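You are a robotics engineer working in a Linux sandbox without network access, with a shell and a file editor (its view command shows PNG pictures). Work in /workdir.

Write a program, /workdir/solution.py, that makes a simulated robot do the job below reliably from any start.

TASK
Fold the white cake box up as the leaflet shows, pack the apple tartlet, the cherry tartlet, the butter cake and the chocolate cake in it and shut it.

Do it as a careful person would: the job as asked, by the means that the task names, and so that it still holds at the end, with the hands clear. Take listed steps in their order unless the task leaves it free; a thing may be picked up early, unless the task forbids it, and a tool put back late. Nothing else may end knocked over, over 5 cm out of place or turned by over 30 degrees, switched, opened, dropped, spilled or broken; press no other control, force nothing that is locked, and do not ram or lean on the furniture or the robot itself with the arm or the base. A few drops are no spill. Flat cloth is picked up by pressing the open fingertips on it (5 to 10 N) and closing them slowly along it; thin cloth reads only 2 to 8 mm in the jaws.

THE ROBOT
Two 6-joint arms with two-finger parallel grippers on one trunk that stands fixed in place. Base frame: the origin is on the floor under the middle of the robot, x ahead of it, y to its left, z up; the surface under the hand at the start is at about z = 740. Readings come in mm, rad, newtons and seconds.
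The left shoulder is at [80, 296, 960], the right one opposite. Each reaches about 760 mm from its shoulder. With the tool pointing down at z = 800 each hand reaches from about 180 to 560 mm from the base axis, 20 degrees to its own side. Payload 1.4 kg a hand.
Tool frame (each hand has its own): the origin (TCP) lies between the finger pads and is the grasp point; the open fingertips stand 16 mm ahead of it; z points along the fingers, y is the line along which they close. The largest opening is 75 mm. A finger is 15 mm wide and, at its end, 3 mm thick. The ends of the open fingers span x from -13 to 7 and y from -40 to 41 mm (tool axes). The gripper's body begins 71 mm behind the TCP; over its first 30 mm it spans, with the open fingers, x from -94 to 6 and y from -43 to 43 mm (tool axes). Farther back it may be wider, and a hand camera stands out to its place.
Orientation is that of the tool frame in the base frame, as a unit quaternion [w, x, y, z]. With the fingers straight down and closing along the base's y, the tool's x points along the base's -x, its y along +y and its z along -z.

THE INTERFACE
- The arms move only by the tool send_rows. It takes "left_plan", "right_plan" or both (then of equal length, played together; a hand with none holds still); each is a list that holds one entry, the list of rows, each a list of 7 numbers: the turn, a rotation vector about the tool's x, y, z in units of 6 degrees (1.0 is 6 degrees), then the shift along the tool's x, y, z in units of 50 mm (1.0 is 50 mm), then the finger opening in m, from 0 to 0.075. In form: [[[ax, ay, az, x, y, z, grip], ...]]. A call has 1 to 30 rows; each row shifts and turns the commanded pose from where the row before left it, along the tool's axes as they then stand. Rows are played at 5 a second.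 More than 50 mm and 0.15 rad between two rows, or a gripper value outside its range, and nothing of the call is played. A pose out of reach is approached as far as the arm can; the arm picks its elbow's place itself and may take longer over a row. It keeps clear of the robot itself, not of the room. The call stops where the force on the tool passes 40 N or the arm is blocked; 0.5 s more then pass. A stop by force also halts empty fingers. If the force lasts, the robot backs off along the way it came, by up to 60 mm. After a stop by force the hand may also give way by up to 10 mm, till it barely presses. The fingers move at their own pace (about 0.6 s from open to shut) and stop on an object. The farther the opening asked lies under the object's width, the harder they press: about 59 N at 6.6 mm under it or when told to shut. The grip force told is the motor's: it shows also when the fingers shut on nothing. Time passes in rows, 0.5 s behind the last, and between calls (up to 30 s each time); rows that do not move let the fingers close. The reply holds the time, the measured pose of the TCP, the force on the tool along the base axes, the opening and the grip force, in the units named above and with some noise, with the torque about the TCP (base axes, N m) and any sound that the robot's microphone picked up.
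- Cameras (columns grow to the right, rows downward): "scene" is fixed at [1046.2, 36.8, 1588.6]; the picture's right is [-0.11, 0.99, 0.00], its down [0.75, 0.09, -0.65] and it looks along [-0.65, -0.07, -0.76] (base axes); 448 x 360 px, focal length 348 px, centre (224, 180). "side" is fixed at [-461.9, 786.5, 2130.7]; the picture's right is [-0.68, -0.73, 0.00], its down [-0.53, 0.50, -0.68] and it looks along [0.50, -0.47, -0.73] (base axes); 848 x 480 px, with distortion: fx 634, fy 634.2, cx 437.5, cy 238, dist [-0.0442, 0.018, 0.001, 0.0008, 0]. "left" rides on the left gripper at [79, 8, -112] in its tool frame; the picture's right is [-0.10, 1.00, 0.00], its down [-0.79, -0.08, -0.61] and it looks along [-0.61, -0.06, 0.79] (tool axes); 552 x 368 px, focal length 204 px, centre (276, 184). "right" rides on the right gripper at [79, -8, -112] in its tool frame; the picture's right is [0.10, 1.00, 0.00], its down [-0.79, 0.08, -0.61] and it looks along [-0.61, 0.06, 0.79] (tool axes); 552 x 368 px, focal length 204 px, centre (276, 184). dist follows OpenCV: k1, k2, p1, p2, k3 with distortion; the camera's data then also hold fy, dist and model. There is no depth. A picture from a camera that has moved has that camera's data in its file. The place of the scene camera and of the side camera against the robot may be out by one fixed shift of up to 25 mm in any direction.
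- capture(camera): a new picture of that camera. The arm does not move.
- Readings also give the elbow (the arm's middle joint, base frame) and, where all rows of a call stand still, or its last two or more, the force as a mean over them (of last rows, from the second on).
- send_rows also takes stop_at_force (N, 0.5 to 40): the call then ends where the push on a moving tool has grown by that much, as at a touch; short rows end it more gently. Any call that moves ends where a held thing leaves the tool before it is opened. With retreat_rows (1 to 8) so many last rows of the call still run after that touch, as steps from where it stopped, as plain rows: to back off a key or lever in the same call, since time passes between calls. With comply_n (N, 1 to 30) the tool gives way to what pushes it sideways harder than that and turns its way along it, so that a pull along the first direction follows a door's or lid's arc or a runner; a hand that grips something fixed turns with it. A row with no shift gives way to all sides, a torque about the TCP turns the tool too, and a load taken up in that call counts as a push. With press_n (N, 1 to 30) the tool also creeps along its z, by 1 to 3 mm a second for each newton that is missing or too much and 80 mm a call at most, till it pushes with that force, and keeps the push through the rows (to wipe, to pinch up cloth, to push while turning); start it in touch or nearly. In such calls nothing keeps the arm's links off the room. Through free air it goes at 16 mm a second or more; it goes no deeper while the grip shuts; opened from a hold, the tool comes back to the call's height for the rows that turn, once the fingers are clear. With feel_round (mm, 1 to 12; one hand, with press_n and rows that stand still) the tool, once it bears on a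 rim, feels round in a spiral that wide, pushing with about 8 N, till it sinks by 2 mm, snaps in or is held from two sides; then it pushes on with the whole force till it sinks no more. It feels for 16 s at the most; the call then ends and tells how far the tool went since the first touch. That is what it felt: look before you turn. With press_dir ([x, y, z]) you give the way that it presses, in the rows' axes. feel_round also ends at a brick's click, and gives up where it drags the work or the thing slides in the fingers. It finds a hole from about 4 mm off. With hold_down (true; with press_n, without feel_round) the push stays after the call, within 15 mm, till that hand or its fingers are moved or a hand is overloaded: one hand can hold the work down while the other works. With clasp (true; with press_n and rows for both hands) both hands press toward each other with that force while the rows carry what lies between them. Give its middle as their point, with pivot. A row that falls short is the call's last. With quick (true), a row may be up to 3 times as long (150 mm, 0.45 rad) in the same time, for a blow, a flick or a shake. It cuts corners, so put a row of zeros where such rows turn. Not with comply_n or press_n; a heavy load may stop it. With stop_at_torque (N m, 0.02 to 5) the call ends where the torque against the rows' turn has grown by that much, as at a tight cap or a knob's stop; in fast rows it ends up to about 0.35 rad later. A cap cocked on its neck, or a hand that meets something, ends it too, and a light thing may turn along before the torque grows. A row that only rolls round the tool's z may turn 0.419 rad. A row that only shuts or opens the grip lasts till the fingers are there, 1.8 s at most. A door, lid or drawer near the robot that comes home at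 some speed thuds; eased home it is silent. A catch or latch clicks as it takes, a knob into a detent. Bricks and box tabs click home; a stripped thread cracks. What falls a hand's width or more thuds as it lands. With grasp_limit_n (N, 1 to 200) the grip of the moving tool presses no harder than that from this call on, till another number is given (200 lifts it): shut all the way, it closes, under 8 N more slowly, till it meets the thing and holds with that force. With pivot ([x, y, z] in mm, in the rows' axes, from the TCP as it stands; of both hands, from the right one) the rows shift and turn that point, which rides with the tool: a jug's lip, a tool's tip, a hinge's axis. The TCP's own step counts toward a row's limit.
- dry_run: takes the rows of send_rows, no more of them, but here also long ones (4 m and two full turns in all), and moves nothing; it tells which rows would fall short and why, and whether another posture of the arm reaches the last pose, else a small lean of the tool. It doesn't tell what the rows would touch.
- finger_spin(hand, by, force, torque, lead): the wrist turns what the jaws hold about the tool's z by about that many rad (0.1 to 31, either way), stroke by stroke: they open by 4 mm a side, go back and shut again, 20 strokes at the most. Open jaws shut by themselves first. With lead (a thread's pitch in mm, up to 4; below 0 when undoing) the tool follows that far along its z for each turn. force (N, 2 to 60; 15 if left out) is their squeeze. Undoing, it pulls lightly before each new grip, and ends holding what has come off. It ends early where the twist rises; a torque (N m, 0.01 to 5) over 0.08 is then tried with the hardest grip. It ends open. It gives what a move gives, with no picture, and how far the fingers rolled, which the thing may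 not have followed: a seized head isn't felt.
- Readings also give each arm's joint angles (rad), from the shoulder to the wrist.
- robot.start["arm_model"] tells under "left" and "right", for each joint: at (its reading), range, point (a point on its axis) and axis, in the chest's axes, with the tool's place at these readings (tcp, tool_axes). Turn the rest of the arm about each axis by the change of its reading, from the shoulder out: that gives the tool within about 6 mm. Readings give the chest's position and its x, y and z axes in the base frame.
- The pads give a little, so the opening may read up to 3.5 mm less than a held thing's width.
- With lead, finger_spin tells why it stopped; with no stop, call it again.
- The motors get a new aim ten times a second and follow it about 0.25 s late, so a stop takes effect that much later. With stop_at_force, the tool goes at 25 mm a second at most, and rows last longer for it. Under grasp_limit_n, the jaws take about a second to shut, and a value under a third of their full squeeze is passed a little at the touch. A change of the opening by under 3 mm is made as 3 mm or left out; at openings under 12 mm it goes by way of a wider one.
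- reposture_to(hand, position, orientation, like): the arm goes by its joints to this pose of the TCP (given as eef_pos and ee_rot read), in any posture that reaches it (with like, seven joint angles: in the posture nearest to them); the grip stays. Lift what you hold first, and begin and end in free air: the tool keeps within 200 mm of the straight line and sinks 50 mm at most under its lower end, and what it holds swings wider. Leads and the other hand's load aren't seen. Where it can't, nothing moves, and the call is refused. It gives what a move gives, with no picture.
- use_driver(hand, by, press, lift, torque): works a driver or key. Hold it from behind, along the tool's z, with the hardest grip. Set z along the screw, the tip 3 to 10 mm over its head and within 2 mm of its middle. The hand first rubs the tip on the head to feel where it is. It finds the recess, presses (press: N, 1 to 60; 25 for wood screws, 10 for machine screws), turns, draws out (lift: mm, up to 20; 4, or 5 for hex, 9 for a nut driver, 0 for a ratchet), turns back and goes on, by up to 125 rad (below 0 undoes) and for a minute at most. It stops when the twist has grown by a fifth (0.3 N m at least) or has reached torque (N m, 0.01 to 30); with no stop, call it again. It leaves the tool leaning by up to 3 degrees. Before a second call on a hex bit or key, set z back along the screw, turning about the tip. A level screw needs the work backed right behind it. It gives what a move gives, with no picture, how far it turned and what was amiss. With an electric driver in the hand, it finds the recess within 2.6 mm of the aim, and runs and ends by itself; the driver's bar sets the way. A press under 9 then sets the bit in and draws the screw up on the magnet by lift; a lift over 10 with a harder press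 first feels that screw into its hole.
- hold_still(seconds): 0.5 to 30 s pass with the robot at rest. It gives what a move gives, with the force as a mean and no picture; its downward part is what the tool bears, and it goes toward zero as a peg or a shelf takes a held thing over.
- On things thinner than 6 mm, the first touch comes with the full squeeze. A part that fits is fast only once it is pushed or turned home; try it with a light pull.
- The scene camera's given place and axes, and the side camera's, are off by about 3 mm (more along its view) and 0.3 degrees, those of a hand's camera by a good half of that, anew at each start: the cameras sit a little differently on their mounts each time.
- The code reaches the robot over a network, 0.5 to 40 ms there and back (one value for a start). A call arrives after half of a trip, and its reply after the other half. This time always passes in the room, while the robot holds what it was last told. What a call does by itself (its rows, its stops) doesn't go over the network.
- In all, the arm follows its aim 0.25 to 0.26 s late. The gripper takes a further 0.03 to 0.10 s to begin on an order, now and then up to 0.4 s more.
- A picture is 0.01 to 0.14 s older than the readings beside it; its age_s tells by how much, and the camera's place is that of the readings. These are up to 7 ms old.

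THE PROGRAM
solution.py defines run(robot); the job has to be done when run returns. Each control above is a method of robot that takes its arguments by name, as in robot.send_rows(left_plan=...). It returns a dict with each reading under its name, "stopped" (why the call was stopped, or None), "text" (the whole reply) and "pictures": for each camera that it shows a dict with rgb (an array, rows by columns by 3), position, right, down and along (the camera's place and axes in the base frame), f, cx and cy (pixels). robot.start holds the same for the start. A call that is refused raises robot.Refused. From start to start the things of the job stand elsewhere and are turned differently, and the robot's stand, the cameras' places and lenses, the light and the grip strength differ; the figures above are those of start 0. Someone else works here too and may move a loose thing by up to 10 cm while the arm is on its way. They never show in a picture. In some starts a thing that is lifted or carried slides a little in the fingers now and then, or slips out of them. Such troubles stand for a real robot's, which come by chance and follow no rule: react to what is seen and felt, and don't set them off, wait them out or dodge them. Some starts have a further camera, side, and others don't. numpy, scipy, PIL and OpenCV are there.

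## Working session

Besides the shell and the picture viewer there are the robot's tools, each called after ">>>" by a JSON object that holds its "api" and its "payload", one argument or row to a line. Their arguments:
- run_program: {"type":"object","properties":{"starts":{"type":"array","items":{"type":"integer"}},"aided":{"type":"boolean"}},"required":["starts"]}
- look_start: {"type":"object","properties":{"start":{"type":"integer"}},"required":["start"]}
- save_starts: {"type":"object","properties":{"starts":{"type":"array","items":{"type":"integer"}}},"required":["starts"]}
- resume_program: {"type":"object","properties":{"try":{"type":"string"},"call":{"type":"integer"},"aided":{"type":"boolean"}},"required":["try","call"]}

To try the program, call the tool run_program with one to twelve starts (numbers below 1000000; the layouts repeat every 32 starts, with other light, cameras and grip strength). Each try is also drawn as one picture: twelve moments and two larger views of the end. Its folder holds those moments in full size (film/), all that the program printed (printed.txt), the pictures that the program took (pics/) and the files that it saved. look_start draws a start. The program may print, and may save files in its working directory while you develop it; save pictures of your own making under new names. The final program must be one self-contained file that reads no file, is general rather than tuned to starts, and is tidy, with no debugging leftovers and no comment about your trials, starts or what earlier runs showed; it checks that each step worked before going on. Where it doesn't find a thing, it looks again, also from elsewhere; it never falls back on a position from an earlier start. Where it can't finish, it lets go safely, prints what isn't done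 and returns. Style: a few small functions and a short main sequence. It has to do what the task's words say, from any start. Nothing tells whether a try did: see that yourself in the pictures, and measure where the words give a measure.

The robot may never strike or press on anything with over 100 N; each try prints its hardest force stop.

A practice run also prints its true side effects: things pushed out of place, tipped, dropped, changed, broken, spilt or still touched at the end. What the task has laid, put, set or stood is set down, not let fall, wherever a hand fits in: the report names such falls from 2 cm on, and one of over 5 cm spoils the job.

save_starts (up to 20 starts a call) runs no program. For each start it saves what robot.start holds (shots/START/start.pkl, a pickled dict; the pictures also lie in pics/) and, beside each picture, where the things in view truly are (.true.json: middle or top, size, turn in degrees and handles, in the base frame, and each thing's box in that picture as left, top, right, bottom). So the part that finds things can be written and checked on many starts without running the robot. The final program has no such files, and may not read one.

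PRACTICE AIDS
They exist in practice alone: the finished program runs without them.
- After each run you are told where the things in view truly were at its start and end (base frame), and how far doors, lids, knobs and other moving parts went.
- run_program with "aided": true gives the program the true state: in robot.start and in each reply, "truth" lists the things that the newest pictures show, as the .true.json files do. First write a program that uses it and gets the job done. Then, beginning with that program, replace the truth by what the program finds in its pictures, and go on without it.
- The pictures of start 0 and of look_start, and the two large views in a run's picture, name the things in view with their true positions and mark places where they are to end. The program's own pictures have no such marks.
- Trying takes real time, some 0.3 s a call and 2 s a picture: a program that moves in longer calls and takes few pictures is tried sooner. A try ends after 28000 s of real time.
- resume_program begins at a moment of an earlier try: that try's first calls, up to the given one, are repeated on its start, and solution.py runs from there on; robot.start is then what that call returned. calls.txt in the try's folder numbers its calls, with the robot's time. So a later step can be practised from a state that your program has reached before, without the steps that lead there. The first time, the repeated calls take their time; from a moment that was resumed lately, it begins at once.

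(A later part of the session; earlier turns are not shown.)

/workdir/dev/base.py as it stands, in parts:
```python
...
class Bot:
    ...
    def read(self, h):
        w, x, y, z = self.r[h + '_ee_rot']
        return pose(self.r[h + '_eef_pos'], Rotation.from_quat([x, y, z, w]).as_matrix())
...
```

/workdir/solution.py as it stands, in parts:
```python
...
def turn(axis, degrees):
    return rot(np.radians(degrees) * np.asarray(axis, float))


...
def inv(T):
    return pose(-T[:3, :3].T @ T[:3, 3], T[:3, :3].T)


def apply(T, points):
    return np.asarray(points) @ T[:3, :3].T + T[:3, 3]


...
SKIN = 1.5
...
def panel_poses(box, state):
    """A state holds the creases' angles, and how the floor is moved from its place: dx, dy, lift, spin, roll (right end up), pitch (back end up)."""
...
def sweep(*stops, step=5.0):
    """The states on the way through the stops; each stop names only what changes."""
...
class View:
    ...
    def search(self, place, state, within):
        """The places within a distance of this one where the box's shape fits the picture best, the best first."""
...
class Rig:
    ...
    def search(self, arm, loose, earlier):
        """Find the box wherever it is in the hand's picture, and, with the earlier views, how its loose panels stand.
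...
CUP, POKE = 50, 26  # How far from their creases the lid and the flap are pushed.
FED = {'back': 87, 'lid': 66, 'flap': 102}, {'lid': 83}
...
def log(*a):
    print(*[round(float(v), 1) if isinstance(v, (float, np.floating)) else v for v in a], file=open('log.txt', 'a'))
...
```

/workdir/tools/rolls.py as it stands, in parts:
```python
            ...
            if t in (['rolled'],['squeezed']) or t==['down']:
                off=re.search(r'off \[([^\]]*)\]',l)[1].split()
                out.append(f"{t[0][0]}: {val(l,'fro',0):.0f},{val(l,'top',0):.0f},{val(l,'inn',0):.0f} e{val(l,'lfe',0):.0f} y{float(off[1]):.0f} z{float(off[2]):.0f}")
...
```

```bash
cd /workdir; cat tools/R tools/V tools/F; tools/R 059
```

```text
#!/usr/bin/env python3
"""R NNN: one line or so per start of a run."""
import sys, glob, re, os
n = sys.argv[1] if sys.argv[1:] else sorted(os.listdir('/workdir/runs'))[-1][:3]
for d in sorted(glob.glob(f'/workdir/runs/{n}_*'), key=lambda d: int(d.split('start')[1])):
    L = open(d + '/log.txt').read().splitlines() if os.path.exists(d + '/log.txt') else []
    out, step = [], ''
    for l in L:
        if l.startswith('STEP'): step = ' '.join(l.split()[1:-1])
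        if l.startswith('SAVED'): num = l.split()[1]
        if l.startswith('TROUBLE'): out.append(f'[{num if step else ""} {step}: {l[8:]}]')
        if 'DEBUG ERROR' in l: out.append(l[:80])
    pr = open(d + '/printed.txt').read().strip().splitlines() if os.path.exists(d + '/printed.txt') else []
    print(d.split('start')[1], 'steps', sum(l.startswith('STEP') for l in L), 'moves', sum(l.startswith('plan move') for l in L), 'stops', sum(l.startswith('STOP') and 'left the tool' not in l for l in L), 'short', sum(l.startswith('SHORT') for l in L), ' '.join(out)[:600], '|', (pr[0] + ' .. ' + pr[-1] if pr else '')[:150])
#!/bin/bash
# V run_start from to [width]: log lines between two SAVED marks
awk -v a="SAVED $2" -v b="SAVED $3" 'index($0,a){p=1} index($0,b){p=0} p' /workdir/runs/$1/log.txt | /workdir/tools/F ${4:-200}
#!/bin/bash
sed -E 's/ oF \[[^]]*\]//; s/ +/ /g; s/\[ /[/g; s/\. / /g; s/np.float64//g' | grep -v -E "^SAVED|^RESYNC" | cut -c1-${1:-200}
416 steps 20 moves 6 stops 0 short 1 [086 bend left side: the right arm was stopped on its way] [173 tuck left front ear: only 61.0] [209 tuck left back ear: only 61.9] | 
494 steps 18 moves 7 stops 0 short 0 [136 tuck right back ear: only 61.9] | 
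663 steps 18 moves 7 stops 0 short 0 [238 close_front tabs: the box is not as expected] | 
885 steps 24 moves 6 stops 0 short 0 [025 pry right side: only 0.0] [538 shut lid: only 63.7] [618 shut lid: the box is not as expected] [638 shut lid: the flap does not go in] [703 fold_flap flap: no way to fold the flap] [716 fold_flap flap: no way to fold the flap] [729 fold_flap flap: no way to fold the flap] [743 fold_flap flap: no way to fold the flap] | Not done: shut lid .. Not done: shut lid
901 steps 20 moves 6 stops 1 short 2 [118 tuck right front ear: only 60.8] [136 tuck right front ear: an arm was stopped] [207 tuck left back ear: only 61.9] [360 pry left wing: only 5.4] | 
943 steps 18 moves 8 stops 0 short 0 [208 tuck left back ear: only 61.9] | 
987 steps 28 moves 7 stops 0 short 7 [084 bend left side: an arm was stopped] [104 bend left side: an arm was stopped] [121 bend left side: an arm was stopped] [138 bend left side: an arm was stopped] [155 bend left side: an arm was stopped] [361 pry right wing: only -0.8] [387 pry right wing: only -0.6] [406 pry right wing: only 0.3] [427 pry right wing: only 4.8] [583 pack cakes: the right arm was stopped on its way] [629 pack cakes: the right arm was stopped on its way] | 
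1021 steps 19 moves 6 stops 0 short 0 [147 tuck left front ear: only 62.0] [184 tuck left back ear: only 61.9] | 
1054 steps 18 moves 7 stops 0 short 0 [131 tuck right back ear: only 61.9] | 
1059 steps 10 moves 0 stops 0 short 0 [026 pry right side: only 5.1] [085 pry left side: only -0.2] [103 pry left side: only -0.2] [122 pry left side: only 0.3] [141 pry left side: the box is not as expected] [158 pry left side: only -0.2] [176 pry left side: only -1.3] [194 pry left side: only -0.7] | Not done: bend left side .. Not done: shut lid
1092 steps 21 moves 6 stops 0 short 0 [111 tuck right front ear: only 61.9] [170 tuck left front ear: only 61.9] [227 tuck left back ear: only 61.9] [491 pack cakes: an arm was stopped] | 
1127 steps 25 moves 8 stops 0 short 1 [184 tuck left back ear: an arm was stopped] [472 pack cakes: an arm was stopped] [612 shut lid: only 61.7] [680 fold_flap flap: no way to fold the flap] [694 fold_flap flap: no way to fold the flap] [707 fold_flap flap: no way to fold the flap] [723 fold_flap flap: no way to fold the flap] [737 fold_flap flap: no way to fold the flap] [749 fold_flap flap: no way to fold the flap] | Not done: shut lid .. Not done: shut lid
```

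```bash
cd /workdir && tools/V 059_start1059 026 141 230
```

```text
plan pry up the right side ('left', 0.0) ('right', (0.0))
 look28 162 163 267 [-1.6 11.5 6.4 0.1 0.4 -0.1] 
 look31 122 124 171 [-0.3 0.2 -2.2 0.3 0.2 -0.2] 
 felt 0.4
 34 edge off [3.2 -1.5 2.1] [-0.5 -0.6 0.2] F [-9.3 -1.6 3.9] w 45.6 3.3 | [408 -87 742 -67 0.] 
 36 top off [36.8 -2.2 2.9] [0.3 -7.8 -2.3] F [-2.6 -0 -0.8] w 45.1 0.0 | [408 -87 744 -67 2.] 
 40 pried off [-0 -2 -0.1] [-0.4 -0.2 -0.2] F [-0.1 -0.7 -1.4] w 45.1 0.1 | [407 -87 742 -67 0.] rs=5.7
 inspect left 42.5
 look43 139 140 140 [-2.7 0.1 2.3 0.2 0.3 0.1] rs:5~1/6 ls:0~5/0 
TROUBLE only 5.1
STEP pry right side 102.9
plan pry up the right side ('left', 0.0) ('right', (0.0))
 look47 153 153 169 [1.1 -1.2 -0.1 0 0 0.5] ls:0~5/0 
 look50 139 143 269 [2.5 1.2 0.1 0.3 -0.1 -0.2] ls:9~3/0 
 felt 0.2
 53 edge off [3 1.5 2.1] [0.7 -0.5 0.4] F [-6.6 -0.3 0.9] w 45.6 3.0 | [407 -87 742 -67 1.] 
 55 top off [1.6 1.6 -4.7] [0.3 -0.2 0.3] F [-8.5 -2.9 1.4] w 45.4 1.7 | [415 -107 798 -67 40.] bac=12.4 fro=3.6 ls=6.3 rs=40.2
 59 pried off [-2.4 2.4 0.2] [0.5 0.2 0.2] F [0.4 -0.5 -1 ] w 45.1 0.0 | [407 -88 742 -68 0.] rs=12.9
 inspect left 42.6
 look62 139 140 146 [-0.3 -0.1 1 0.2 0.4 0.1] rs:13~1/13 ls:9~5/1 
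STEP bend right side 151.2
plan bend the right side ('right', 12.5) ('left', (5.4))
 look64 154 168 273 [2.1 2 1.3 0.2 -0.2 0.6] ls:4~2/1 
 look67 195 199 232 [2 0.6 -0.4 0 0.1 -0.1] 
 felt -0.5
 70 edge off [-5.2 -3.8 2.1] [-0.2 1.3 0.7] F [6 -0.4 2.9] w 45.4 1.6 | [407 -88 741 -68 0.] rs=17.0
 at 56.0 force 4.3 lag -1.3
 at 88.0 force 4.3 lag -0.1
 at 112.0 force 4.3 lag -0.8
 at 132.0 force 3.8 lag -0.9
 at 156.0 force 6.4 lag 0.8
 76 bent 6.9 off [5 -8.6 1.8] [-0.7 -0.4 -0.6] F [5.8 -7.2 19.6] w 44.8 0.1 | [403 -86 741 -70 0.] rbe=-21.7 rfe=-21.8 rs=145.0
 81 set off [1.7 -2.3 -0.7] [0.1 -0.1 -0.1] F [-0.6 0 -0.8] w 45.1 0.0 | [403 -86 742 -70 0.] rbe=-30.3 rfe=-30.3 rs=90.4
 inspect left 31.3
 look85 113 138 148 [-1.2 1.2 3.2 0.3 2.1 -0.5] rs:95~1/90 rfe:-1~8/-30 rbe:-31~1/-30 
STEP pry left side 195.6
plan pry up the left side ('right', 5.8) ('left', (4.6))
 look88 172 176 315 [-0.1 0.7 1.2 0 0.1 0.1] rs:95~1/90 rfe:-1~8/-30 
 look91 195 205 317 [1 0.2 -0.3 0.1 -0 0 ] rs:95~1/90 rfe:-0~1/-30 
 felt -0.7
 94 edge off [-17.9 -12.5 -5.7] [-2.2 3.4 1 ] F [2.7 0.5 0.3] w 45.4 1.4 | [403 -86 742 -70 0.] rbe=-30.3 rfe=-30.3 rs=125.5
 96 top off [27.5 -18.8 -18.5] [-4.1 -5.7 -1.1] F [-0 -0.1 -1.1] w 45.1 0.0 | [403 -86 741 -70 0.] rfe=-30.3 rs=90.5
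 100 pried off [-1.1 -2.9 -3.6] [-0.8 0.1 -0.1] F [1.1 0.3 -1 ] w 45.1 0.0 | [402 -86 742 -70 0.] rbe=-30.3 rfe=-30.3 rs=90.4
 inspect right 34.3
 look103 177 183 249 [1.5 0.4 -0.8 -0.2 -0 -0.1] rs:89~1/90 ls:-0~1/-0 rfe:-0~1/-30 
TROUBLE only -0.2
STEP pry left side 235.1
plan pry up the left side ('right', 0.0) ('left', (4.7))
 look107 159 182 316 [1.3 2 1.7 -0.1 0.1 -0.1] rfe:-0~1/-30 
 look110 160 164 316 [-0.8 -0.7 -0.3 0.1 -0.1 0.1] rfe:-0~1/-30 
 felt -2.2
 113 edge off [-22.1 -4.6 -4.4] [-1 4.1 0.1] F [2.5 -1 0.1] w 45.1 1.7 | [402 -86 741 -70 0.] rbe=-30.3 rfe=-30.3 rs=125.7
 115 top off [22.4 -4.8 -20.8] [-2 -4.2 0 ] F [0.2 -1.5 -0.5] w 45.1 0.1 | [402 -86 741 -70 0.] rbe=-30.3 rfe=-30.3 rs=90.5
 119 pried off [-0.6 -2.5 -3.6] [-0.4 0.4 0.1] F [-0.5 0.5 -0.5] w 45.1 0.1 | [402 -86 742 -70 0.] rbe=-30.3 rfe=-30.3 rs=90.4
 inspect right 34.3
 look122 171 176 252 [0.6 -0.7 -1.2 -0.1 -0.1 0 ] rs:88~1/90 ls:-0~1/-0 rfe:-0~1/-30 
TROUBLE only -0.2
STEP pry left side 282.3
plan pry up the left side ('right', 0.0) ('left', (4.7))
 look126 164 181 314 [0.4 1.7 1.2 -0.1 0 -0.1] rfe:-0~1/-30 
 look129 138 148 315 [-0.8 -0.4 -0.3 0.1 -0 0 ] rfe:-0~1/-30 
 felt -2.2
 132 edge off [-21.3 -3.3 -4.4] [-0.9 3.9 -0.2] F [2.2 1.6 -1.5] w 45.1 1.5 | [402 -86 741 -70 0.] rbe=-30.3 rfe=-30.3 rs=124.0
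 134 top off [23.2 -2.4 -14.6] [-1.3 -4.4 -0 ] F [-0.4 1.8 -0.2] w 45.1 0.1 | [402 -86 741 -70 0.] rbe=-30.3 rfe=-30.3 rs=90.5
 138 pried off [-2.9 -4 -3.2] [-0.6 0.4 -0.1] F [0.3 -0.1 0.4] w 45.1 0.0 | [402 -86 742 -70 0.] rbe=-30.3 rfe=-30.3 rs=90.4
 inspect left 38.0
 look141 286 291 385 [-2.8 -0.3 0.6 -0.1 0.3 0.1] rs:94~2/90 ls:0~1/-0 rfe:-0~1/-30 
TROUBLE only 0.3
STEP pry left side 329.3
```

```bash
cd /workdir && grep SAVED runs/059_start885/log.txt | tr '\n' ' ' | sed 's/SAVED//g; s/at call [0-9]*//g'; echo; tools/V 059_start885 538 703 250
```

```text
 025   045   064   082   119   141   170   189   207   226   249   285   314   334   358   392   442   538   618   638   703   716   729   743  
plan move [392 3 -39.] [460 0 0.]
 look542 115 145 372 [-0.1 -0.7 0.1 0 -0.3 0.1] rs:97~1/91 bac:47~1/40 
 545 pinched off [-1.9 0.8 3.5] [1 0.4 -0.6] F [0.7 -1.8 4.7] w 3.1 54.1 | [385 10 742 -39 0.] bac=40.1 fro=89.4 inn=90.1 lbe=91.2 lfe=89.6 ls=89.1 rbe=88.7 rfe=89.6 rs=91.7 top=89.0
 look548 176 194 385 [-6.9 -2.6 -1.4 -0.2 1 -0.2] rs:96~1/92 lw:104~1/95 bac:47~1/39 
 549 moved off [-1.6 3.5 3 ] [0.4 -0.1 0 ] F [2.4 1.1 -0.4] w 34.1 0.2 | [442 14 741 0 0.] bac=39.0 fro=89.4 inn=90.1 lfe=89.6 ls=89.1 lw=95.2 rbe=88.7 rfe=89.6 rs=91.6 top=89.0
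plan shut the lid ('left', 0.0) ('right', 0.0)
 look551 104 112 191 [-0.3 0.9 -0.6 0.1 0 0.1] rs:96~1/92 bac:46~1/39 
 553 holding off [-0.8 -0.9 -1.3] [-0.9 0.4 -0.4] F [0.4 -0.5 10.6] w 0.0 39.9 | [442 14 741 0 0.] bac=39.0 fro=89.5 inn=90.1 lbe=91.2 lfe=89.6 ls=89.1 rbe=88.7 rfe=89.6 rs=91.6 top=89.0
 more -0.2
 more -1.3
 more -1.6
 more -1.7
 more -1.7
 561 over off [-7.6 -6.4 3.6] [-1.5 1 -0.8] F [-2.6 1.3 2 ] w 75.0 0.1 | [442 14 741 0 0.] bac=90.5 fla=60.3 fro=90.1 inn=90.1 lbe=91.2 lfe=90.3 lid=55.8 rbe=90.1 rfe=89.7 top=89.0
 563 cupped off [-7.3 -1 1 ] [-0 1.2 -0.4] F [-0 0.9 1.8] w 60.7 1.0 | [442 14 741 0 0.] bac=90.5 fla=60.3 fro=90.1 inn=90.1 lbe=91.2 lfe=90.3 lid=55.8 rbe=90.1 rfe=89.7 top=89.0
 look566 226 229 233 [1.7 1 0.6 -0.1 -0.1 0.4] rs:97~1/92 lw:104~1/95 fla:60~2/60 lid:56~1/56 
 568 touch off [-1.8 1.1 2.8] [0.4 -0.4 -0.1] F [0.2 -0.4 1.2] w 0.0 40.0 | [442 14 741 0 0.] bac=90.5 fla=60.3 fro=89.4 inn=90.1 lbe=91.2 lw=95.2 lid=55.8 rbe=90.1 rw=98.0 top=89.0
 570 flap [0 0 0.] off [-2.8 1 2.6] [0.1 -0.1 -0.1] F [0.8 -2.4 0.9] w 0.0 40.1 | [442 14 741 0 0.] bac=90.2 fla=63.3 fro=89.4 inn=90.1 lbe=91.2 lw=95.2 lid=57.0 rbe=89.7 rw=98.0 top=89.0
 572 flap [0 -0.1 -0.3] off [-3.1 -0.5 -0.9] [-0.5 -0.1 -0.1] F [1 -2.2 0.8] w 0.0 40.2 | [442 14 741 0 0.] bac=90.4 fla=73.2 fro=89.4 inn=90.1 lbe=91.2 lfe=89.6 lw=95.2 lid=59.4 rbe=89.9 top=89.0
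 574 flap [0 -0 -0.2] off [-3.5 0.3 -1.7] [-0.4 0 -0.1] F [1.1 -2.2 1.8] w 0.0 40.6 | [442 14 741 0 0.] bac=90.5 fla=85.2 fro=89.4 inn=90.1 lbe=91.2 lfe=89.6 lw=95.2 lid=60.6 rbe=90.0 top=89.0
 576 flap [0 -0.1 0 ] off [-4.2 2.2 -0.3] [-0.4 0.1 0.2] F [0 -2.1 1.8] w 0.0 40.4 | [442 14 741 0 0.] bac=89.4 fla=95.3 fro=89.4 inn=90.1 lbe=91.2 lfe=89.6 lw=95.2 lid=63.9 rbe=89.6 top=89.0
 578 flap [0 -0.3 0.1] off [-1.9 2.8 3.7] [0.3 -0.7 0.1] F [-1.7 -6 2.5] w 0.0 39.7 | [442 14 741 0 0.] bac=84.8 fla=92.9 fro=89.4 inn=90.1 lbe=89.2 lfe=89.6 lw=95.1 lid=73.2 rbe=89.4 top=89.0
 580 flap [0 -0.6 -0.3] off [-0.9 5.4 11.9] [1.1 -0.5 0 ] F [-0.5 -6.2 4.3] w 0.0 40.5 | [442 17 741 0 0.] bac=85.9 fla=72.1 fro=89.3 inn=90.1 lbe=89.3 lfe=89.6 lid=80.0 rbe=89.4 rfe=89.6 top=89.0
 582 flap [0 -1.3 -1.6] off [-0.8 6.7 30.5] [3.6 -0.4 0.8] F [-3 -9.7 11.9] w 0.0 40.8 | [442 17 741 0 0.] bac=85.8 fla=71.8 fro=89.3 inn=90.1 lbe=89.2 lfe=89.6 lid=80.1 rbe=89.4 rfe=89.6 top=89.0
 look583 124 156 185 [0.6 3.9 -0.1 0.1 -0 0.2] lbe:94~1/89 fla:101~7/72 lid:79~1/80 
 585 flap [0 -0.6 -2.3] off [-0.1 4 31.4] [3.8 -0.4 0.7] F [-1.5 -13.2 12.7] w 0.0 40.6 | [442 17 741 0 0.] bac=85.8 fla=71.3 fro=89.3 inn=90.1 lbe=89.2 lfe=89.6 lid=80.2 rbe=89.4 rfe=89.6 top=89.0
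 look586 116 142 162 [0.1 1.8 -0.5 0.1 0 -0 ] lbe:94~1/89 fla:101~8/71 lid:80~1/80 
 588 flap [0 0.1 -3 ] off [1.4 5.1 12.3] [2.3 -0.8 0.4] F [1.1 -6.5 4.4] w 0.0 39.9 | [443 23 741 1 0.] bac=86.9 fla=33.8 fro=89.4 inn=90.2 lbe=89.3 lfe=89.6 lid=88.8 rbe=89.5 rfe=89.6 top=88.9
 look589 109 115 138 [-2.2 7.5 0.6 0 -0.1 0.3] lbe:94~1/89 fla:35~2/34 lid:88~1/89 
 591 out off [-1.7 4.6 5 ] [0.9 0 0.2] F [1.9 -0.7 -0.8] w 0.0 39.6 | [443 25 741 1 0.] bac=88.6 fla=33.4 fro=89.4 inn=90.2 lbe=89.5 lfe=89.6 lid=87.5 rbe=89.5 rfe=89.6 top=88.9
 594 home off [-3.6 -0.7 -0.5] [-1.2 -0.3 -0.3] F [-2.3 -1.7 15.5] w 0.0 40.2 | [443 25 741 1 0.] bac=87.2 fla=-4.7 fro=89.4 inn=90.2 lbe=89.4 lfe=89.6 lid=91.8 rbe=89.5 rfe=89.6 top=88.9
 598 shut off [-3.1 1.8 4 ] [0.4 -0.3 -0 ] F [0.3 -0.5 -0.9] w 0.0 40.3 | [443 25 741 1 0.] bac=84.9 fla=15.8 fro=89.4 inn=90.2 lbe=89.2 lfe=89.6 lw=93.9 lid=73.4 rbe=89.4 top=88.9
 look604 202 217 406 [2.2 0 0.4 -0.1 -0.2 0 ] lw:104~1/94 bac:70~2/0 fla:98~7/17 lid:32~3/56 
 look607 125 153 176 [0.2 -0.2 0.7 0.1 0.1 -0.3] lbe:94~1/88 lw:104~1/94 bac:69~2/52 fla:98~7/17 lid:31~2/56 
 look613 170 178 244 [-0.5 3.4 5 0 -0.5 0.5] lbe:94~1/88 lw:104~1/94 bac:47~1/0 fla:98~8/36 lid:64~1/70 
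 look616 49 69 228 [-1.5 -1.4 -1.4 0 0 -0.1] lbe:94~1/88 lw:104~1/94 bac:46~1/38 fla:94~4/18 lid:64~1/42 
survey [445.1 27.6 0.6] [443 26 741 1 0.] low 3 tall 4
TROUBLE only 63.7
STEP shut lid 1312.7
plan shut the lid ('left', 0.0) ('right', 0.0)
 look620 108 117 213 [0.6 -3.7 0.4 0.2 -0 -0.2] lbe:94~1/88 bac:46~1/38 fla:94~4/0 BELIED
TROUBLE the box is not as expected
 look626 92 123 316 [1.6 3.4 3.6 -0.1 0.2 -0.2] lbe:94~1/88 lw:104~1/94 bac:57~3/0 fla:70~8/18 lid:15~6/42 
 look628 111 147 165 [-0.2 -1.8 -1.1 0.1 -0.1 -0.2] lbe:94~1/88 lw:104~1/94 bac:56~3/38 fla:70~8/18 lid:15~6/42 
 look633 198 216 333 [-2.8 1.4 1.7 0 -0 -0 ] lbe:94~1/88 lw:104~1/94 bac:47~3/38 fla:57~1/18 lid:24~3/42 
 look636 46 65 272 [-0.9 -0.3 -0.4 -0.1 -0 -0.1] lbe:94~1/88 lw:104~1/94 bac:44~2/38 fla:57~1/18 lid:24~3/42 BELIED
survey [445.4 25.6 0.3] [443 26 741 1 0.] low 3 tall 4
STEP shut lid 1366.2
plan shut the lid ('left', 0.0) ('right', 0.0)
 look640 113 119 198 [0.4 -1.9 0.1 0.1 0 -0 ] lbe:94~1/88 bac:46~3/38 lid:24~3/0 
 642 holding off [-1.1 0.2 -1.7] [-0.2 0 -0.2] F [-0.7 0.6 12.1] w 0.0 41.6 | [443 26 741 1 0.] bac=38.4 fro=89.6 inn=90.2 lbe=88.2 lfe=89.7 ls=89.2 rbe=88.8 rfe=89.6 rs=91.6 top=88.9
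 more -0.5
 more -1.0
 more 3.0
 more 3.0
 more 3.0
 650 over off [-4.5 -4.1 42.4] [-7.9 2.1 0.3] F [-3.7 12.3 16.4] w 75.0 0.0 | [444 25 741 1 0.] bac=62.7 fla=17.5 fro=90.5 inn=90.1 lfe=90.7 lw=93.5 lid=63.7 rfe=90.1 rw=98.0 top=89.0
 652 cupped off [-3.8 -7.7 42.1] [-8.4 1.7 -0.6] F [-3.6 8 15.3] w 61.6 3.4 | [444 24 741 1 0.] bac=64.8 fla=17.5 fro=90.5 inn=90.1 lfe=90.7 lw=93.6 lid=62.8 rfe=90.1 rw=99.4 top=89.0
 look656 166 214 267 [0.3 -18.6 -4.4 0.1 0.1 -0.4] rbe:89~1/113 lbe:94~1/123 rw:97~1/102 lw:104~1/95 bac:76~1/66 fla:11~1/18 lid:53~1/62 
 658 touch off [1 -0.1 1.3] [-0.1 -0.2 0.1] F [-0.9 -0.6 0.9] w 0.0 41.3 | [445 2 741 0 0.] bac=66.0 fla=17.5 lbe=123.3 ls=89.2 lw=96.3 lid=62.3 rbe=113.1 rs=91.6 rw=102.3 top=89.0
 660 flap [0 0 0.] off [2.9 -1.7 2.1] [-0.7 -0.7 0 ] F [0.8 -0.1 1.7] w 0.0 41.9 | [446 -2 741 0 0.] bac=66.4 fla=42.9 lbe=124.1 ls=89.2 lw=97.1 lid=62.2 rbe=113.3 rs=91.6 rw=103.0 top=89.0
 662 flap [0 0.2 -0.2] off [2 2.7 0 ] [0 -0.7 0.1] F [0.6 1.4 2 ] w 0.0 42.0 | [446 -4 741 0 0.] bac=67.2 fla=67.2 inn=90.2 lbe=126.6 ls=89.2 lw=98.0 lid=62.0 rbe=114.9 rw=104.2 top=89.0
 664 flap [0 -0.1 -0.2] off [-6.9 -0.9 -10.8] [-1.1 1.7 0.4] F [0.3 0.6 0 ] w 0.0 41.5 | [448 -8 741 0 0.] bac=67.9 fla=25.1 fro=89.4 inn=90.2 lbe=128.7 lw=99.1 lid=61.8 rbe=116.3 rw=105.4 top=89.0
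 666 flap [0 -0 1.] off [-4.6 5.6 -4.6] [0.2 0.4 1 ] F [-0.3 0.1 1.5] w 0.0 41.7 | [449 -14 741 0 0.] bac=68.3 fla=25.1 fro=89.4 inn=90.2 lbe=129.0 lw=100.4 lid=61.8 rbe=116.7 rw=106.5 top=89.0
 668 flap [0 -0.7 1.5] off [-1.1 11.8 3.2] [2.1 -0.3 1.6] F [0.5 -0.4 0.7] w 0.0 41.5 | [449 -21 741 0 0.] bac=68.7 fla=25.1 fro=89.4 inn=90.2 lbe=129.1 lw=101.7 lid=61.8 rbe=116.9 rw=107.5 top=89.0
 670 flap [0 -2.1 1.1] off [0.9 15 9.9] [3.1 -1 1.8] F [0.8 0.6 1.1] w 0.0 41.8 | [449 -22 741 0 0.] bac=69.2 fla=25.0 fro=89.4 inn=90.2 lbe=129.5 lw=104.0 lid=62.0 rbe=117.4 rw=109.2 top=89.0
 672 flap [0 -3.8 0.1] off [2.4 12.9 9.8] [2.5 -0.9 1.3] F [-0.4 0.2 1.8] w 0.0 41.5 | [449 -22 741 0 0.] bac=70.1 fla=25.0 fro=89.4 inn=90.2 lfe=89.6 lw=109.3 lid=62.7 rfe=89.6 rw=112.8 top=89.0
 look673 46 47 82 [1.4 -16.2 -4.9 0.3 0.4 -1.2] fro:82~1/89 rw:97~1/113 lw:104~1/109 bac:88~1/70 fla:22~7/25 lid:45~1/63 
 675 flap [0 -3.1 -0.6] off [-1.3 12.3 2.1] [2.2 0.1 1.2] F [0.7 0.1 -0.8] w 0.0 41.6 | [452 -42 741 -2 0.] bac=71.0 fro=89.4 inn=90.2 lfe=89.6 ls=91.6 lw=114.1 lid=63.6 rfe=89.6 rw=117.3 top=89.0
 look676 30 31 49 [-5.1 -21.8 -5 0.1 0.2 -1.2] fro:82~1/89 rw:97~1/117 lw:104~1/114 bac:88~1/71 fla:0~8/0 lid:47~1/64 
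 678 flap [0 -2.4 -1.3] off [-2.1 14.4 4.2] [2 -0.1 1.6] F [1.7 0.7 -1 ] w 0.0 41.3 | [457 -63 741 -3 0.] bac=71.7 fla=25.0 fro=89.4 inn=90.2 lfe=89.6 lw=118.3 lid=64.7 rfe=89.6 rw=121.6 top=89.0
 look679 38 40 83 [-2.5 -21.4 -5.2 0.2 0.2 -1.2] fro:82~1/89 rw:97~1/122 lw:104~1/118 bac:88~1/72 fla:0~8/25 lid:49~1/65 
 681 flap [0 -1.7 -2 ] off [-9 13 0.2] [2 1.3 1.7] F [1.2 0.3 -1.7] w 0.0 41.6 | [457 -68 741 -4 0.] bac=78.1 fla=-9.4 fro=89.4 inn=90.2 lfe=89.6 lw=148.0 lid=75.6 rfe=89.6 rw=149.6 top=89.0
 look682 82 83 106 [0.1 -9.9 -2.3 0.1 0.2 -0.9] fro:82~1/89 rw:97~1/150 lw:104~1/148 bac:87~1/78 fla:-10~1/-9 lid:66~1/76 
 684 flap [0 -1 -2.7] off [-9.1 14.9 -0.1] [2.1 1.2 2 ] F [2.4 0.5 -1 ] w 0.0 41.5 | [458 -73 741 -4 0.] bac=79.2 fla=-8.7 fro=89.4 inn=90.2 lfe=89.6 lw=149.5 lid=75.8 rfe=89.6 rw=150.9 top=89.0
 look685 84 84 105 [-0.5 -6.7 -1.6 0 0.1 -0.5] fro:82~1/89 rw:97~1/151 lw:104~1/150 bac:87~1/79 fla:-9~1/-9 lid:68~1/76 
TROUBLE the flap does not go in
 look692 176 227 326 [2.4 1.9 1.8 -0.1 0.7 -0.6] fro:83~1/89 lw:104~1/95 bac:6~4/0 fla:-28~5/10 lid:106~4/56 
 look694 101 112 143 [3.4 -1.9 -2.3 0.2 -0.2 0.2] fro:84~1/89 lw:104~1/95 bac:5~3/0 fla:-28~5/10 lid:105~3/0 
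 look699 275 279 357 [3 1.4 1 -0.1 -0.4 0.3] lw:104~1/95 bac:56~1/52 fla:-1~4/10 lid:53~1/56 
 look701 4 13 79 none
survey [460 -79.4 -5.2] [460 -77 741 -4 0.] low 3 tall 4
STEP fold_flap flap 1463.3
```

```bash
cd /workdir && tools/V 059_start1127 612 680 250 | cut -c1-215 | sed -E 's/ (fro|inn|lbe|lfe|rbe|rfe|ls|rs|top)=[0-9.]+//g' | head -50; for s in 416 494 663 901 943 987 1021 1054 1092; do echo == $s; grep -E " (flap \[|touch|cupped)" runs/059_start$s/log.txt | tools/F 300 | sed -E 's/ (fro|inn|lbe|lfe|rbe|rfe|ls|rs|top|lw|rw)=[0-9.]+//g; s/\] \[[^]]*\] F/] F/; s/w 0.0.*\] bac/bac/' | sed -n '2p;6,12p'; done
```

```text
plan move [396 -25 -50.] [460 0 0.]
 look614 148 163 387 [0.2 0 0.7 -0 0.1 0.1] bac:48~1/40 
 617 pinched off [0.7 -1.5 -0.5] [-0.1 -0.2 -0.3] F [-0.9 -1.5 -0.1] w 1.9 60.3 | [392 -29 742 -50 0.] bac=39.6
 look620 196 225 387 [-0.3 -0.1 0.2 -0.2 0.7 0.2] bac:48~1/39 
 621 moved off [-1.7 -0.3 -2.8] [-0.5 -0 0.1] F [3.1 1.1 -1 ] w 34.0 0.0 | [456 -2 741 -1 0.] bac=39.4
plan shut the lid ('left', 0.0) ('right', 0.0)
 look623 156 169 199 [-0.3 -1.6 -0.1 0.1 -0 -0 ] bac:48~1/39 
 625 holding off [-4.3 -0.6 -2.7] [-0.9 0.8 -0.1] F [-0.7 0.6 11.3] w 0.0 45.7 | [456 -3 741 -1 0.] bac=39.4
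 more -0.3
 more -0.9
 more -1.3
 more -1.1
 more -0.8
 633 over off [2.1 -7.9 6.1] [-2 -0 -0.3] F [-0.9 0.6 2 ] w 75.1 0.0 | [456 -3 741 -1 0.] bac=90.5 fla=59.8 lid=54.9
 635 cupped off [1.9 -1.4 1.8] [0.1 -0.4 -0.1] F [0.3 0.3 2.6] w 61.4 0.8 | [456 -3 741 -1 0.] bac=90.5 fla=59.7 lid=56.2
 look638 225 231 245 [2.9 -5.4 -1.9 0.1 0.1 -0 ] lw:103~1/93 fla:58~2/60 lid:52~1/52 
 640 touch off [-1.4 -0.2 -0.2] [0 0.1 -0.2] F [1 0.7 0.2] w 0.0 45.9 | [455 -10 741 -1 0.] bac=90.0 fla=59.7 lw=93.0 lid=52.4 rw=97.6
 642 flap [0 0 0.] off [-2.8 -0.7 -2.4] [-0.1 0.4 -0.2] F [-0.3 -0.5 1.1] w 0.0 46.1 | [455 -12 741 -1 0.] bac=90.5 fla=61.2 lw=93.0 lid=56.6 rw=97.6
 644 flap [0 0.1 0.3] off [-3 -0.8 -2.5] [-0.1 0.5 -0.2] F [0 -1.1 2.3] w 0.0 46.1 | [455 -12 741 -1 0.] bac=90.2 fla=71.5 lw=93.0 lid=59.3 rw=97.6
 646 flap [0 0.2 0.5] off [-3.5 -0.9 -3.1] [-0.1 0.7 -0.4] F [-0.4 -3.3 1.6] w 0.0 46.8 | [454 -12 741 -1 0.] bac=89.6 fla=82.2 lid=62.5 rw=97.6
 648 flap [0 0.3 0.9] off [-2.4 1.1 -1.3] [0.2 0.3 0 ] F [-0.2 -4.2 1.9] w 0.0 46.2 | [454 -12 741 -1 0.] bac=87.6 fla=94.5 lid=66.9 rw=97.6
 650 flap [0 0.1 1 ] off [0 1.7 3.7] [0.7 -0.2 -0 ] F [-1.3 -6.3 2.3] w 0.0 46.1 | [454 -11 741 -1 0.] bac=84.8 fla=94.7 lid=73.4 rw=97.5
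 652 flap [0 -0.1 0.6] off [1 15.6 9.8] [3.2 -1.2 1.2] F [0.2 -0.3 1.2] w 0.0 45.6 | [454 -9 741 -1 0.] bac=90.5 fla=60.0 lid=80.7
 654 flap [0 -1.9 -0.4] off [-1.5 18 15.9] [3.4 -0.7 1.5] F [0.2 -0.9 2.7] w 0.0 46.1 | [453 -15 741 -2 0.] bac=90.5 fla=36.9 lid=85.5
 look655 109 131 194 [2.1 -4.6 -1.7 0.1 0 -0.3] fla:27~3/37 lid:90~1/86 
 657 out off [-1.2 3.5 3.7] [1.4 0.2 0.2] F [2.3 0.6 -0.2] w 0.0 46.1 | [453 -17 741 -2 0.] bac=90.5 fla=34.8 lid=85.7
 660 home off [1 -1.7 -0.6] [-0.9 -0.3 -0.2] F [-1.4 -0 13.2] w 0.0 45.8 | [453 -17 741 -2 0.] bac=88.8 lid=89.9
 664 shut off [1 2.5 1.9] [0.4 0.3 0 ] F [0.4 -0.2 -0.6] w 0.0 46.1 | [453 -17 741 -2 0.] bac=84.9 fla=17.3 lid=73.3
 look670 171 186 404 [2 1.3 1.8 -0 0.2 -0.1] lw:103~1/92 bac:33~6/0 fla:86~8/18 lid:67~5/55 
 look672 117 134 208 [0.1 0.6 1.5 0 0.1 -0.2] lw:103~1/92 bac:33~6/0 fla:86~8/18 lid:67~5/55 
 look676 168 178 326 [-1.7 0.8 -0.8 -0.1 0.2 -0 ] lw:103~1/92 bac:61~1/62 fla:14~4/18 lid:62~1/61 
 look678 19 47 209 none
survey [457.7 -14.3 -1.7] [453 -18 741 -2 0.] low 2 tall 3
TROUBLE only 61.7
STEP fold_flap flap 1459.5
== 416
 618 touch off [-0.3 -2.9 -3.8] F [0.3 0.6 0.7] bac=90.4 fla=60.9 lid=54.3
 626 flap [0 0.5 1.5] off [-0.7 3.5 1.1] F [0.3 -3.8 1.6] bac=84.3 fla=97.0 lid=70.5
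 628 flap [0 0.1 1.4] off [-1.9 4 -0.5] F [-0.1 -5.9 1.9] bac=84.5 fla=111.6 lid=71.7
 630 flap [0 -0.4 1.5] off [-3.2 7.1 1 ] F [0.7 -2.2 0.2] bac=85.6 fla=120.6 lid=77.4
 632 flap [0 -1.1 1.4] off [-2.8 6.7 7.3] F [-0.2 -3.8 1.8] bac=86.4 fla=122.3 lid=83.0
== 494
 596 touch off [0.5 -0 -1.7] F [1.1 1.1 0.5] bac=90.5 fla=61.5 lid=55.6
 604 flap [0 0.2 1 ] off [1.8 2.3 -2.6] F [-0.6 -4.9 2.1] bac=88.8 fla=100.9 lid=64.9
 606 flap [0 -0.1 1.3] off [2.8 2.3 -0.7] F [-1.7 -5 1.3] bac=85.5 fla=105.0 lid=71.7
 608 flap [0 -0.4 1.3] off [3.1 2.5 2.2] F [0.6 -6.3 1.4] bac=85.9 fla=106.0 lid=79.8
 610 flap [0 -0.6 1 ] off [3.2 2.2 7.8] F [-0.9 -6.4 4.2] bac=86.6 fla=106.8 lid=85.1
== 663
 596 touch off [1.3 1.3 2 ] F [-0.5 -0 1.2] bac=90.5 fla=59.9 lid=57.9
 604 flap [0 -0.5 0.2] off [-1.1 2 -2 ] F [0.7 -4.2 1.8] bac=85.9 fla=90.0 lid=68.3
 606 flap [0 -0.7 0.4] off [0.1 3.8 1.3] F [0.1 -4.6 2.1] bac=84.4 fla=97.8 lid=71.3
 608 flap [0 -1.1 0.3] off [-1.6 3.6 0.2] F [-0.7 -5.9 0.3] bac=85.8 fla=103.7 lid=79.0
 610 flap [0 -1.5 0.2] off [4.6 2.5 6.9] F [0.7 -3.7 1.9] bac=86.8 fla=90.3 lid=87.7
== 901
 634 touch off [-0.4 -0.3 2.1] F [0.7 -0.2 -0.3] bac=90.5 fla=58.7 lid=57.2
 642 flap [0 -0 -0.] off [-2.1 2.6 -1.2] F [0.4 -3.2 1 ] bac=88.2 fla=94.5 lid=63.7
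 644 flap [0 -0.3 0.1] off [-1.4 3.4 0.9] F [-1.8 -4.4 1.3] bac=84.8 fla=97.0 lid=70.9
 646 flap [0 -0.7 0 ] off [-0.7 3.7 5.3] F [-1 -5 1.3] bac=85.9 fla=92.3 lid=80.0
 648 flap [0 -1.1 -0.6] off [-0.1 3.5 7.7] F [-1.9 -4.1 2 ] bac=86.9 fla=90.2 lid=88.0
== 943
 585 touch off [-1.3 -2.7 -1.2] F [-0 -0.5 0.6] bac=90.5 fla=61.1 lid=57.8
 593 flap [0 0.5 1 ] off [0.2 3.3 0.6] F [-1 -4.5 1.4] bac=90.2 fla=102.1 lid=61.1
 595 flap [0 0.1 0.9] off [3 4.6 1.6] F [-0.8 -4.3 1.2] bac=89.9 fla=114.6 lid=62.8
 597 flap [0 -0.3 0.7] off [3.2 7.3 4.3] F [-0.7 -4.7 0.7] bac=88.8 fla=121.2 lid=72.2
 599 flap [0 -1.1 0.2] off [3.2 6.4 7 ] F [0.2 -3.3 1.2] bac=89.4 fla=122.4 lid=79.5
== 987
 757 touch off [1.9 0.3 -0 ] F [0.5 0.7 -0.4] bac=90.6 fla=58.7 lid=55.6
 765 flap [0 0.2 0.8] off [2.1 3 -0.3] F [-0.3 -4.7 2.1] bac=90.5 fla=99.6 lid=61.7
 767 flap [0 -0.2 0.8] off [3.6 1.6 1.1] F [-0.6 -5.8 1.7] bac=89.6 fla=105.0 lid=64.4
 769 flap [0 -0.4 0.7] off [2.4 3.4 0.5] F [0.2 -4.1 -0.1] bac=90.5 fla=113.5 lid=71.1
 771 flap [0 -0.8 0.6] off [5.7 4 6.1] F [-0.3 -4.1 1.2] bac=88.3 fla=118.3 lid=82.5
== 1021
 583 touch off [-1.5 -2.6 -1 ] F [-1.6 -0.5 0.3] bac=90.6 fla=59.4 lid=56.1
 591 flap [0 0.8 1.1] off [-0.2 2.9 0.7] F [0.4 -3.9 2.6] bac=90.3 fla=100.6 lid=62.3
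 593 flap [0 0.5 1 ] off [0.2 3 2 ] F [0 -4.7 1.7] bac=88.7 fla=108.6 lid=65.7
 595 flap [0 0.1 0.7] off [2.9 5.2 1.3] F [-0 -3.1 0.5] bac=85.8 fla=111.6 lid=77.9
 597 flap [0 -0.5 0.6] off [-3.1 4.5 8.9] F [-0.2 -3.5 2.1] bac=86.9 fla=113.7 lid=83.3
== 1054
 591 touch off [-0.6 -0.1 0.5] F [-0.5 0.2 1.2] bac=90.6 fla=59.7 lid=59.5
 599 flap [0 0.2 0.1] off [-0.5 2.4 -0.4] F [0.4 -1.5 0.6] bac=90.0 fla=95.7 lid=60.3
 601 flap [0 -0.1 0.2] off [-1.3 5.9 2.8] F [0.2 -3.4 1.8] bac=85.0 fla=97.3 lid=73.1
 603 flap [0 -0.8 -0.2] off [0.3 1.7 2.8] F [0.4 -4.5 2 ] bac=87.7 fla=90.3 lid=75.9
 605 flap [0 -1 -0.5] off [3.9 2.9 5.5] F [2 -3.4 3.3] bac=88.8 fla=94.1 lid=82.9
== 1092
 658 touch off [-0.4 -0.8 0.6] F [0.4 -0.2 1.2] bac=90.5 fla=60.7 lid=54.4
 666 flap [0 0.5 0.6] off [-2.2 1.6 -1.5] F [2.4 -3.1 1 ] bac=90.5 fla=101.9 lid=61.6
 668 flap [0 0.3 0.8] off [-2.2 3.2 2.1] F [-0 -3.7 0.6] bac=90.4 fla=114.5 lid=63.4
 670 flap [0 -0 0.6] off [-3 7.2 -0.2] F [0.5 -3.4 -0.4] bac=90.5 fla=124.4 lid=70.7
 672 flap [0 -0.8 0.6] off [-2.8 7.3 5.8] F [-0.3 -2 1 ] bac=90.5 fla=126.7 lid=78.0
```

```bash
cd /workdir && cat > tools/lever.py <<'EOF'
import sys, glob, re, pickle
sys.path.insert(0, '/workdir')
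from solution import *
for d in sorted(g for n in sys.argv[1:] for g in glob.glob(f'/workdir/runs/{n}_*')):
    L = open(d + '/log.txt').read().splitlines()
    ks = [k for k, l in enumerate(L) if ' touch off' in l]
    if not ks: continue
    k = ks[0]
    look = next(l for l in L[k::-1] if 'look' in l)
    seen = {'back': 90, 'lid': float(re.search(r'lid:(-?\d+)', look)[1]) if 'lid:' in look else None, 'flap': float(re.search(r'fla:(-?\d+)', look)[1]) if 'fla:' in look else None}
    def tr(l):
        a = dict((n, float(v)) for n, v in re.findall(r'(\w+)=(-?[\d.]+)', l))
        return {'back': a.get('bac', 90), 'lid': a.get('lid', 0), 'flap': a.get('fla', np.nan)}, np.array([float(v) for v in re.search(r'\| \[([^\]]*)\]', l)[1].split()])
    t0, b0 = tr(L[k])
    for n in seen:
        if seen[n] is None: seen[n] = round(t0[n])
    states = sweep(seen, *FED, step=3)
    out = []
    for part, l in zip(np.array_split(states, 7), [l for l in L[k:] if ' flap [' in l]):
        off = np.array([float(v) for v in re.search(r'off \[([^\]]*)\]', l)[1].split()])
        t, b = tr(l)
        P = apply(panel_poses(np.eye(4), part[-1])['flap'], [0, 259 + POKE, -SKIN]) + off
        P[1] -= (turn(Z, -b0[3]) @ np.r_[b[:2] - b0[:2], 0])[1]
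        q = apply(inv(panel_poses(np.eye(4), t)['flap']), P)
        out.append(f"{q[1]-259:3.0f}/{q[2]+SKIN:2.0f} f{t['flap']:3.0f} d{t['back']+t['lid']-part[-1]['back']-part[-1]['lid']:2.0f}")
    print(d.split('/')[-1].replace('start', '').ljust(8), f"{seen['lid']:.0f}", ' |'.join(out[:6]))
EOF
python3 tools/lever.py 057 058 059
```

```text
057_112  60  26/ 3 f 67 d 1 | 25/ 3 f 78 d 1 | 26/ 2 f 88 d 1 | 24/ 2 f101 d 1 | 16/ 2 f104 d 4 | 17/ 1 f104 d 4
057_145  62  28/ 0 f 67 d-0 | 28/ 1 f 77 d-0 | 28/ 0 f 93 d-1 | 24/ 0 f102 d-1 | 27/-0 f119 d-1 | 27/ 0 f119 d-1
057_211  51  30/ 2 f 76 d-2 | 30/ 2 f 85 d-2 | 31/ 2 f 97 d-2 | 29/ 1 f110 d-2 | 31/ 1 f125 d-3 | 31/-0 f132 d-3
057_278  57  25/ 2 f 63 d-1 | 26/ 2 f 74 d 0 | 26/ 1 f 88 d-0 | 26/-0 f101 d-1 | 28/-2 f120 d-2 | 27/-2 f128 d-2
057_314  56  25/ 2 f 69 d-0 | 26/ 2 f 79 d 0 | 27/ 1 f 89 d 1 | 26/ 1 f101 d-0 | 23/ 1 f107 d 0 | 25/ 1 f111 d-0
057_386  58  30/ 1 f 70 d-1 | 30/ 1 f 82 d-1 | 31/ 1 f 95 d-2 | 29/ 1 f108 d-2 | 28/-0 f122 d-3 | 28/-0 f124 d-2
058_453  61  33/ 6 f 64 d-3 | 31/ 4 f 74 d-1 | 29/ 4 f 88 d-1 | 25/ 4 f101 d-1 | 24/ 5 f110 d-1 | 26/ 4 f118 d-1
058_527  64  38/ 7 f 67 d-3 | 36/ 5 f 77 d-3 | 33/ 4 f 88 d-2 | 27/ 4 f101 d-1 | 25/ 4 f114 d-0 | 26/ 4 f117 d-1
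058_562  57  29/ 3 f 69 d-1 | 29/ 3 f 76 d-0 | 28/ 3 f 88 d 0 | 24/ 4 f100 d 0 | 22/ 5 f109 d 1 | 17/ 4 f110 d 4
058_596  59  27/ 2 f 65 d 1 | 27/ 2 f 77 d 0 | 27/ 2 f 85 d 0 | 27/ 3 f 94 d-1 | 22/ 3 f101 d 1 | 19/ 2 f104 d 2
058_629  54  24/ 1 f 63 d 1 | 24/ 1 f 74 d 1 | 24/ 1 f 86 d 2 | 21/ 0 f100 d 2 | 14/ 1 f101 d 4 | 11/ 1 f102 d 5
058_696  58  27/ 3 f 68 d 0 | 27/ 3 f 78 d 1 | 25/ 3 f 87 d 1 | 23/ 3 f 96 d 1 | 12/ 3 f 95 d 4 | 14/ 3 f 89 d 3
058_729  57  25/ 0 f 64 d 0 | 25/ 0 f 73 d 1 | 24/ 0 f 88 d 1 | 21/ 1 f 96 d 1 | 14/ 2 f 97 d 4 | 15/ 1 f102 d 4
058_764  60  26/ 5 f 61 d-2 | 27/ 5 f 70 d-0 | 26/ 5 f 80 d-0 | 26/ 5 f 88 d-1 | 20/ 5 f 98 d 1 | 12/ 5 f 84 d 2
058_799  61  31/ 5 f 64 d-2 | 30/ 5 f 72 d-0 | 29/ 5 f 82 d-1 | 29/ 4 f 95 d-1 | 28/ 4 f106 d-1 | 22/ 3 f104 d 0
059_1021 58  30/ 2 f 67 d-0 | 29/ 2 f 74 d 0 | 27/ 2 f 89 d-0 | 22/ 2 f101 d 1 | 20/ 3 f109 d 1 | 19/ 2 f112 d 2
059_1054 61  29/ 7 f 63 d-2 | 29/ 6 f 74 d-2 | 29/ 6 f 85 d-2 | 30/ 7 f 96 d-2 | 16/ 7 f 97 d 2 | 24/ 8 f 90 d-1
059_1092 55  28/ 3 f 63 d-0 | 25/ 2 f 76 d 1 | 26/ 2 f 88 d 1 | 24/ 2 f102 d 1 | 21/ 2 f114 d 1 | 27/ 0 f124 d-0
059_1127 52  19/ 1 f 61 d 3 | 19/ 2 f 72 d 3 | 19/ 2 f 82 d 3 | 17/ 2 f 94 d 4 | 10/ 2 f 95 d 5 |-17/12 f 60 d10
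059_416  56  30/-1 f 73 d 0 | 29/-1 f 86 d 0 | 23/-2 f 97 d 2 | 17/-2 f 97 d 3 | 18/-1 f112 d 3 | 21/-1 f121 d 2
059_494  55  23/-0 f 68 d 2 | 24/ 0 f 75 d 2 | 25/ 1 f 90 d 1 | 22/ 1 f101 d 2 | 16/ 1 f105 d 4 | 14/ 1 f106 d 4
059_663  60  24/ 5 f 65 d-1 | 24/ 4 f 72 d 0 | 23/ 4 f 80 d 1 | 22/ 4 f 90 d 2 | 17/ 4 f 98 d 3 | 18/ 3 f104 d 3
059_885  56  24/ 1 f 63 d-0 | 24/ 2 f 73 d 1 | 24/ 2 f 85 d 1 | 21/ 2 f 95 d 2 | 10/ 3 f 93 d 5 |  3/ 3 f 72 d 4
059_901  59  27/ 4 f 63 d-1 | 27/ 3 f 73 d-0 | 27/ 3 f 82 d-0 | 27/ 3 f 94 d-0 | 18/ 3 f 97 d 3 | 10/ 4 f 92 d 4
059_943  59  31/ 3 f 68 d-1 | 30/ 2 f 76 d-0 | 29/ 1 f 88 d-1 | 26/ 1 f102 d-1 | 24/ 1 f115 d-0 | 23/ 2 f121 d-0
059_987  57  28/ 5 f 63 d-1 | 27/ 4 f 73 d-0 | 28/ 4 f 87 d-0 | 23/ 3 f100 d 0 | 22/ 3 f105 d 1 | 25/ 2 f114 d 0
```

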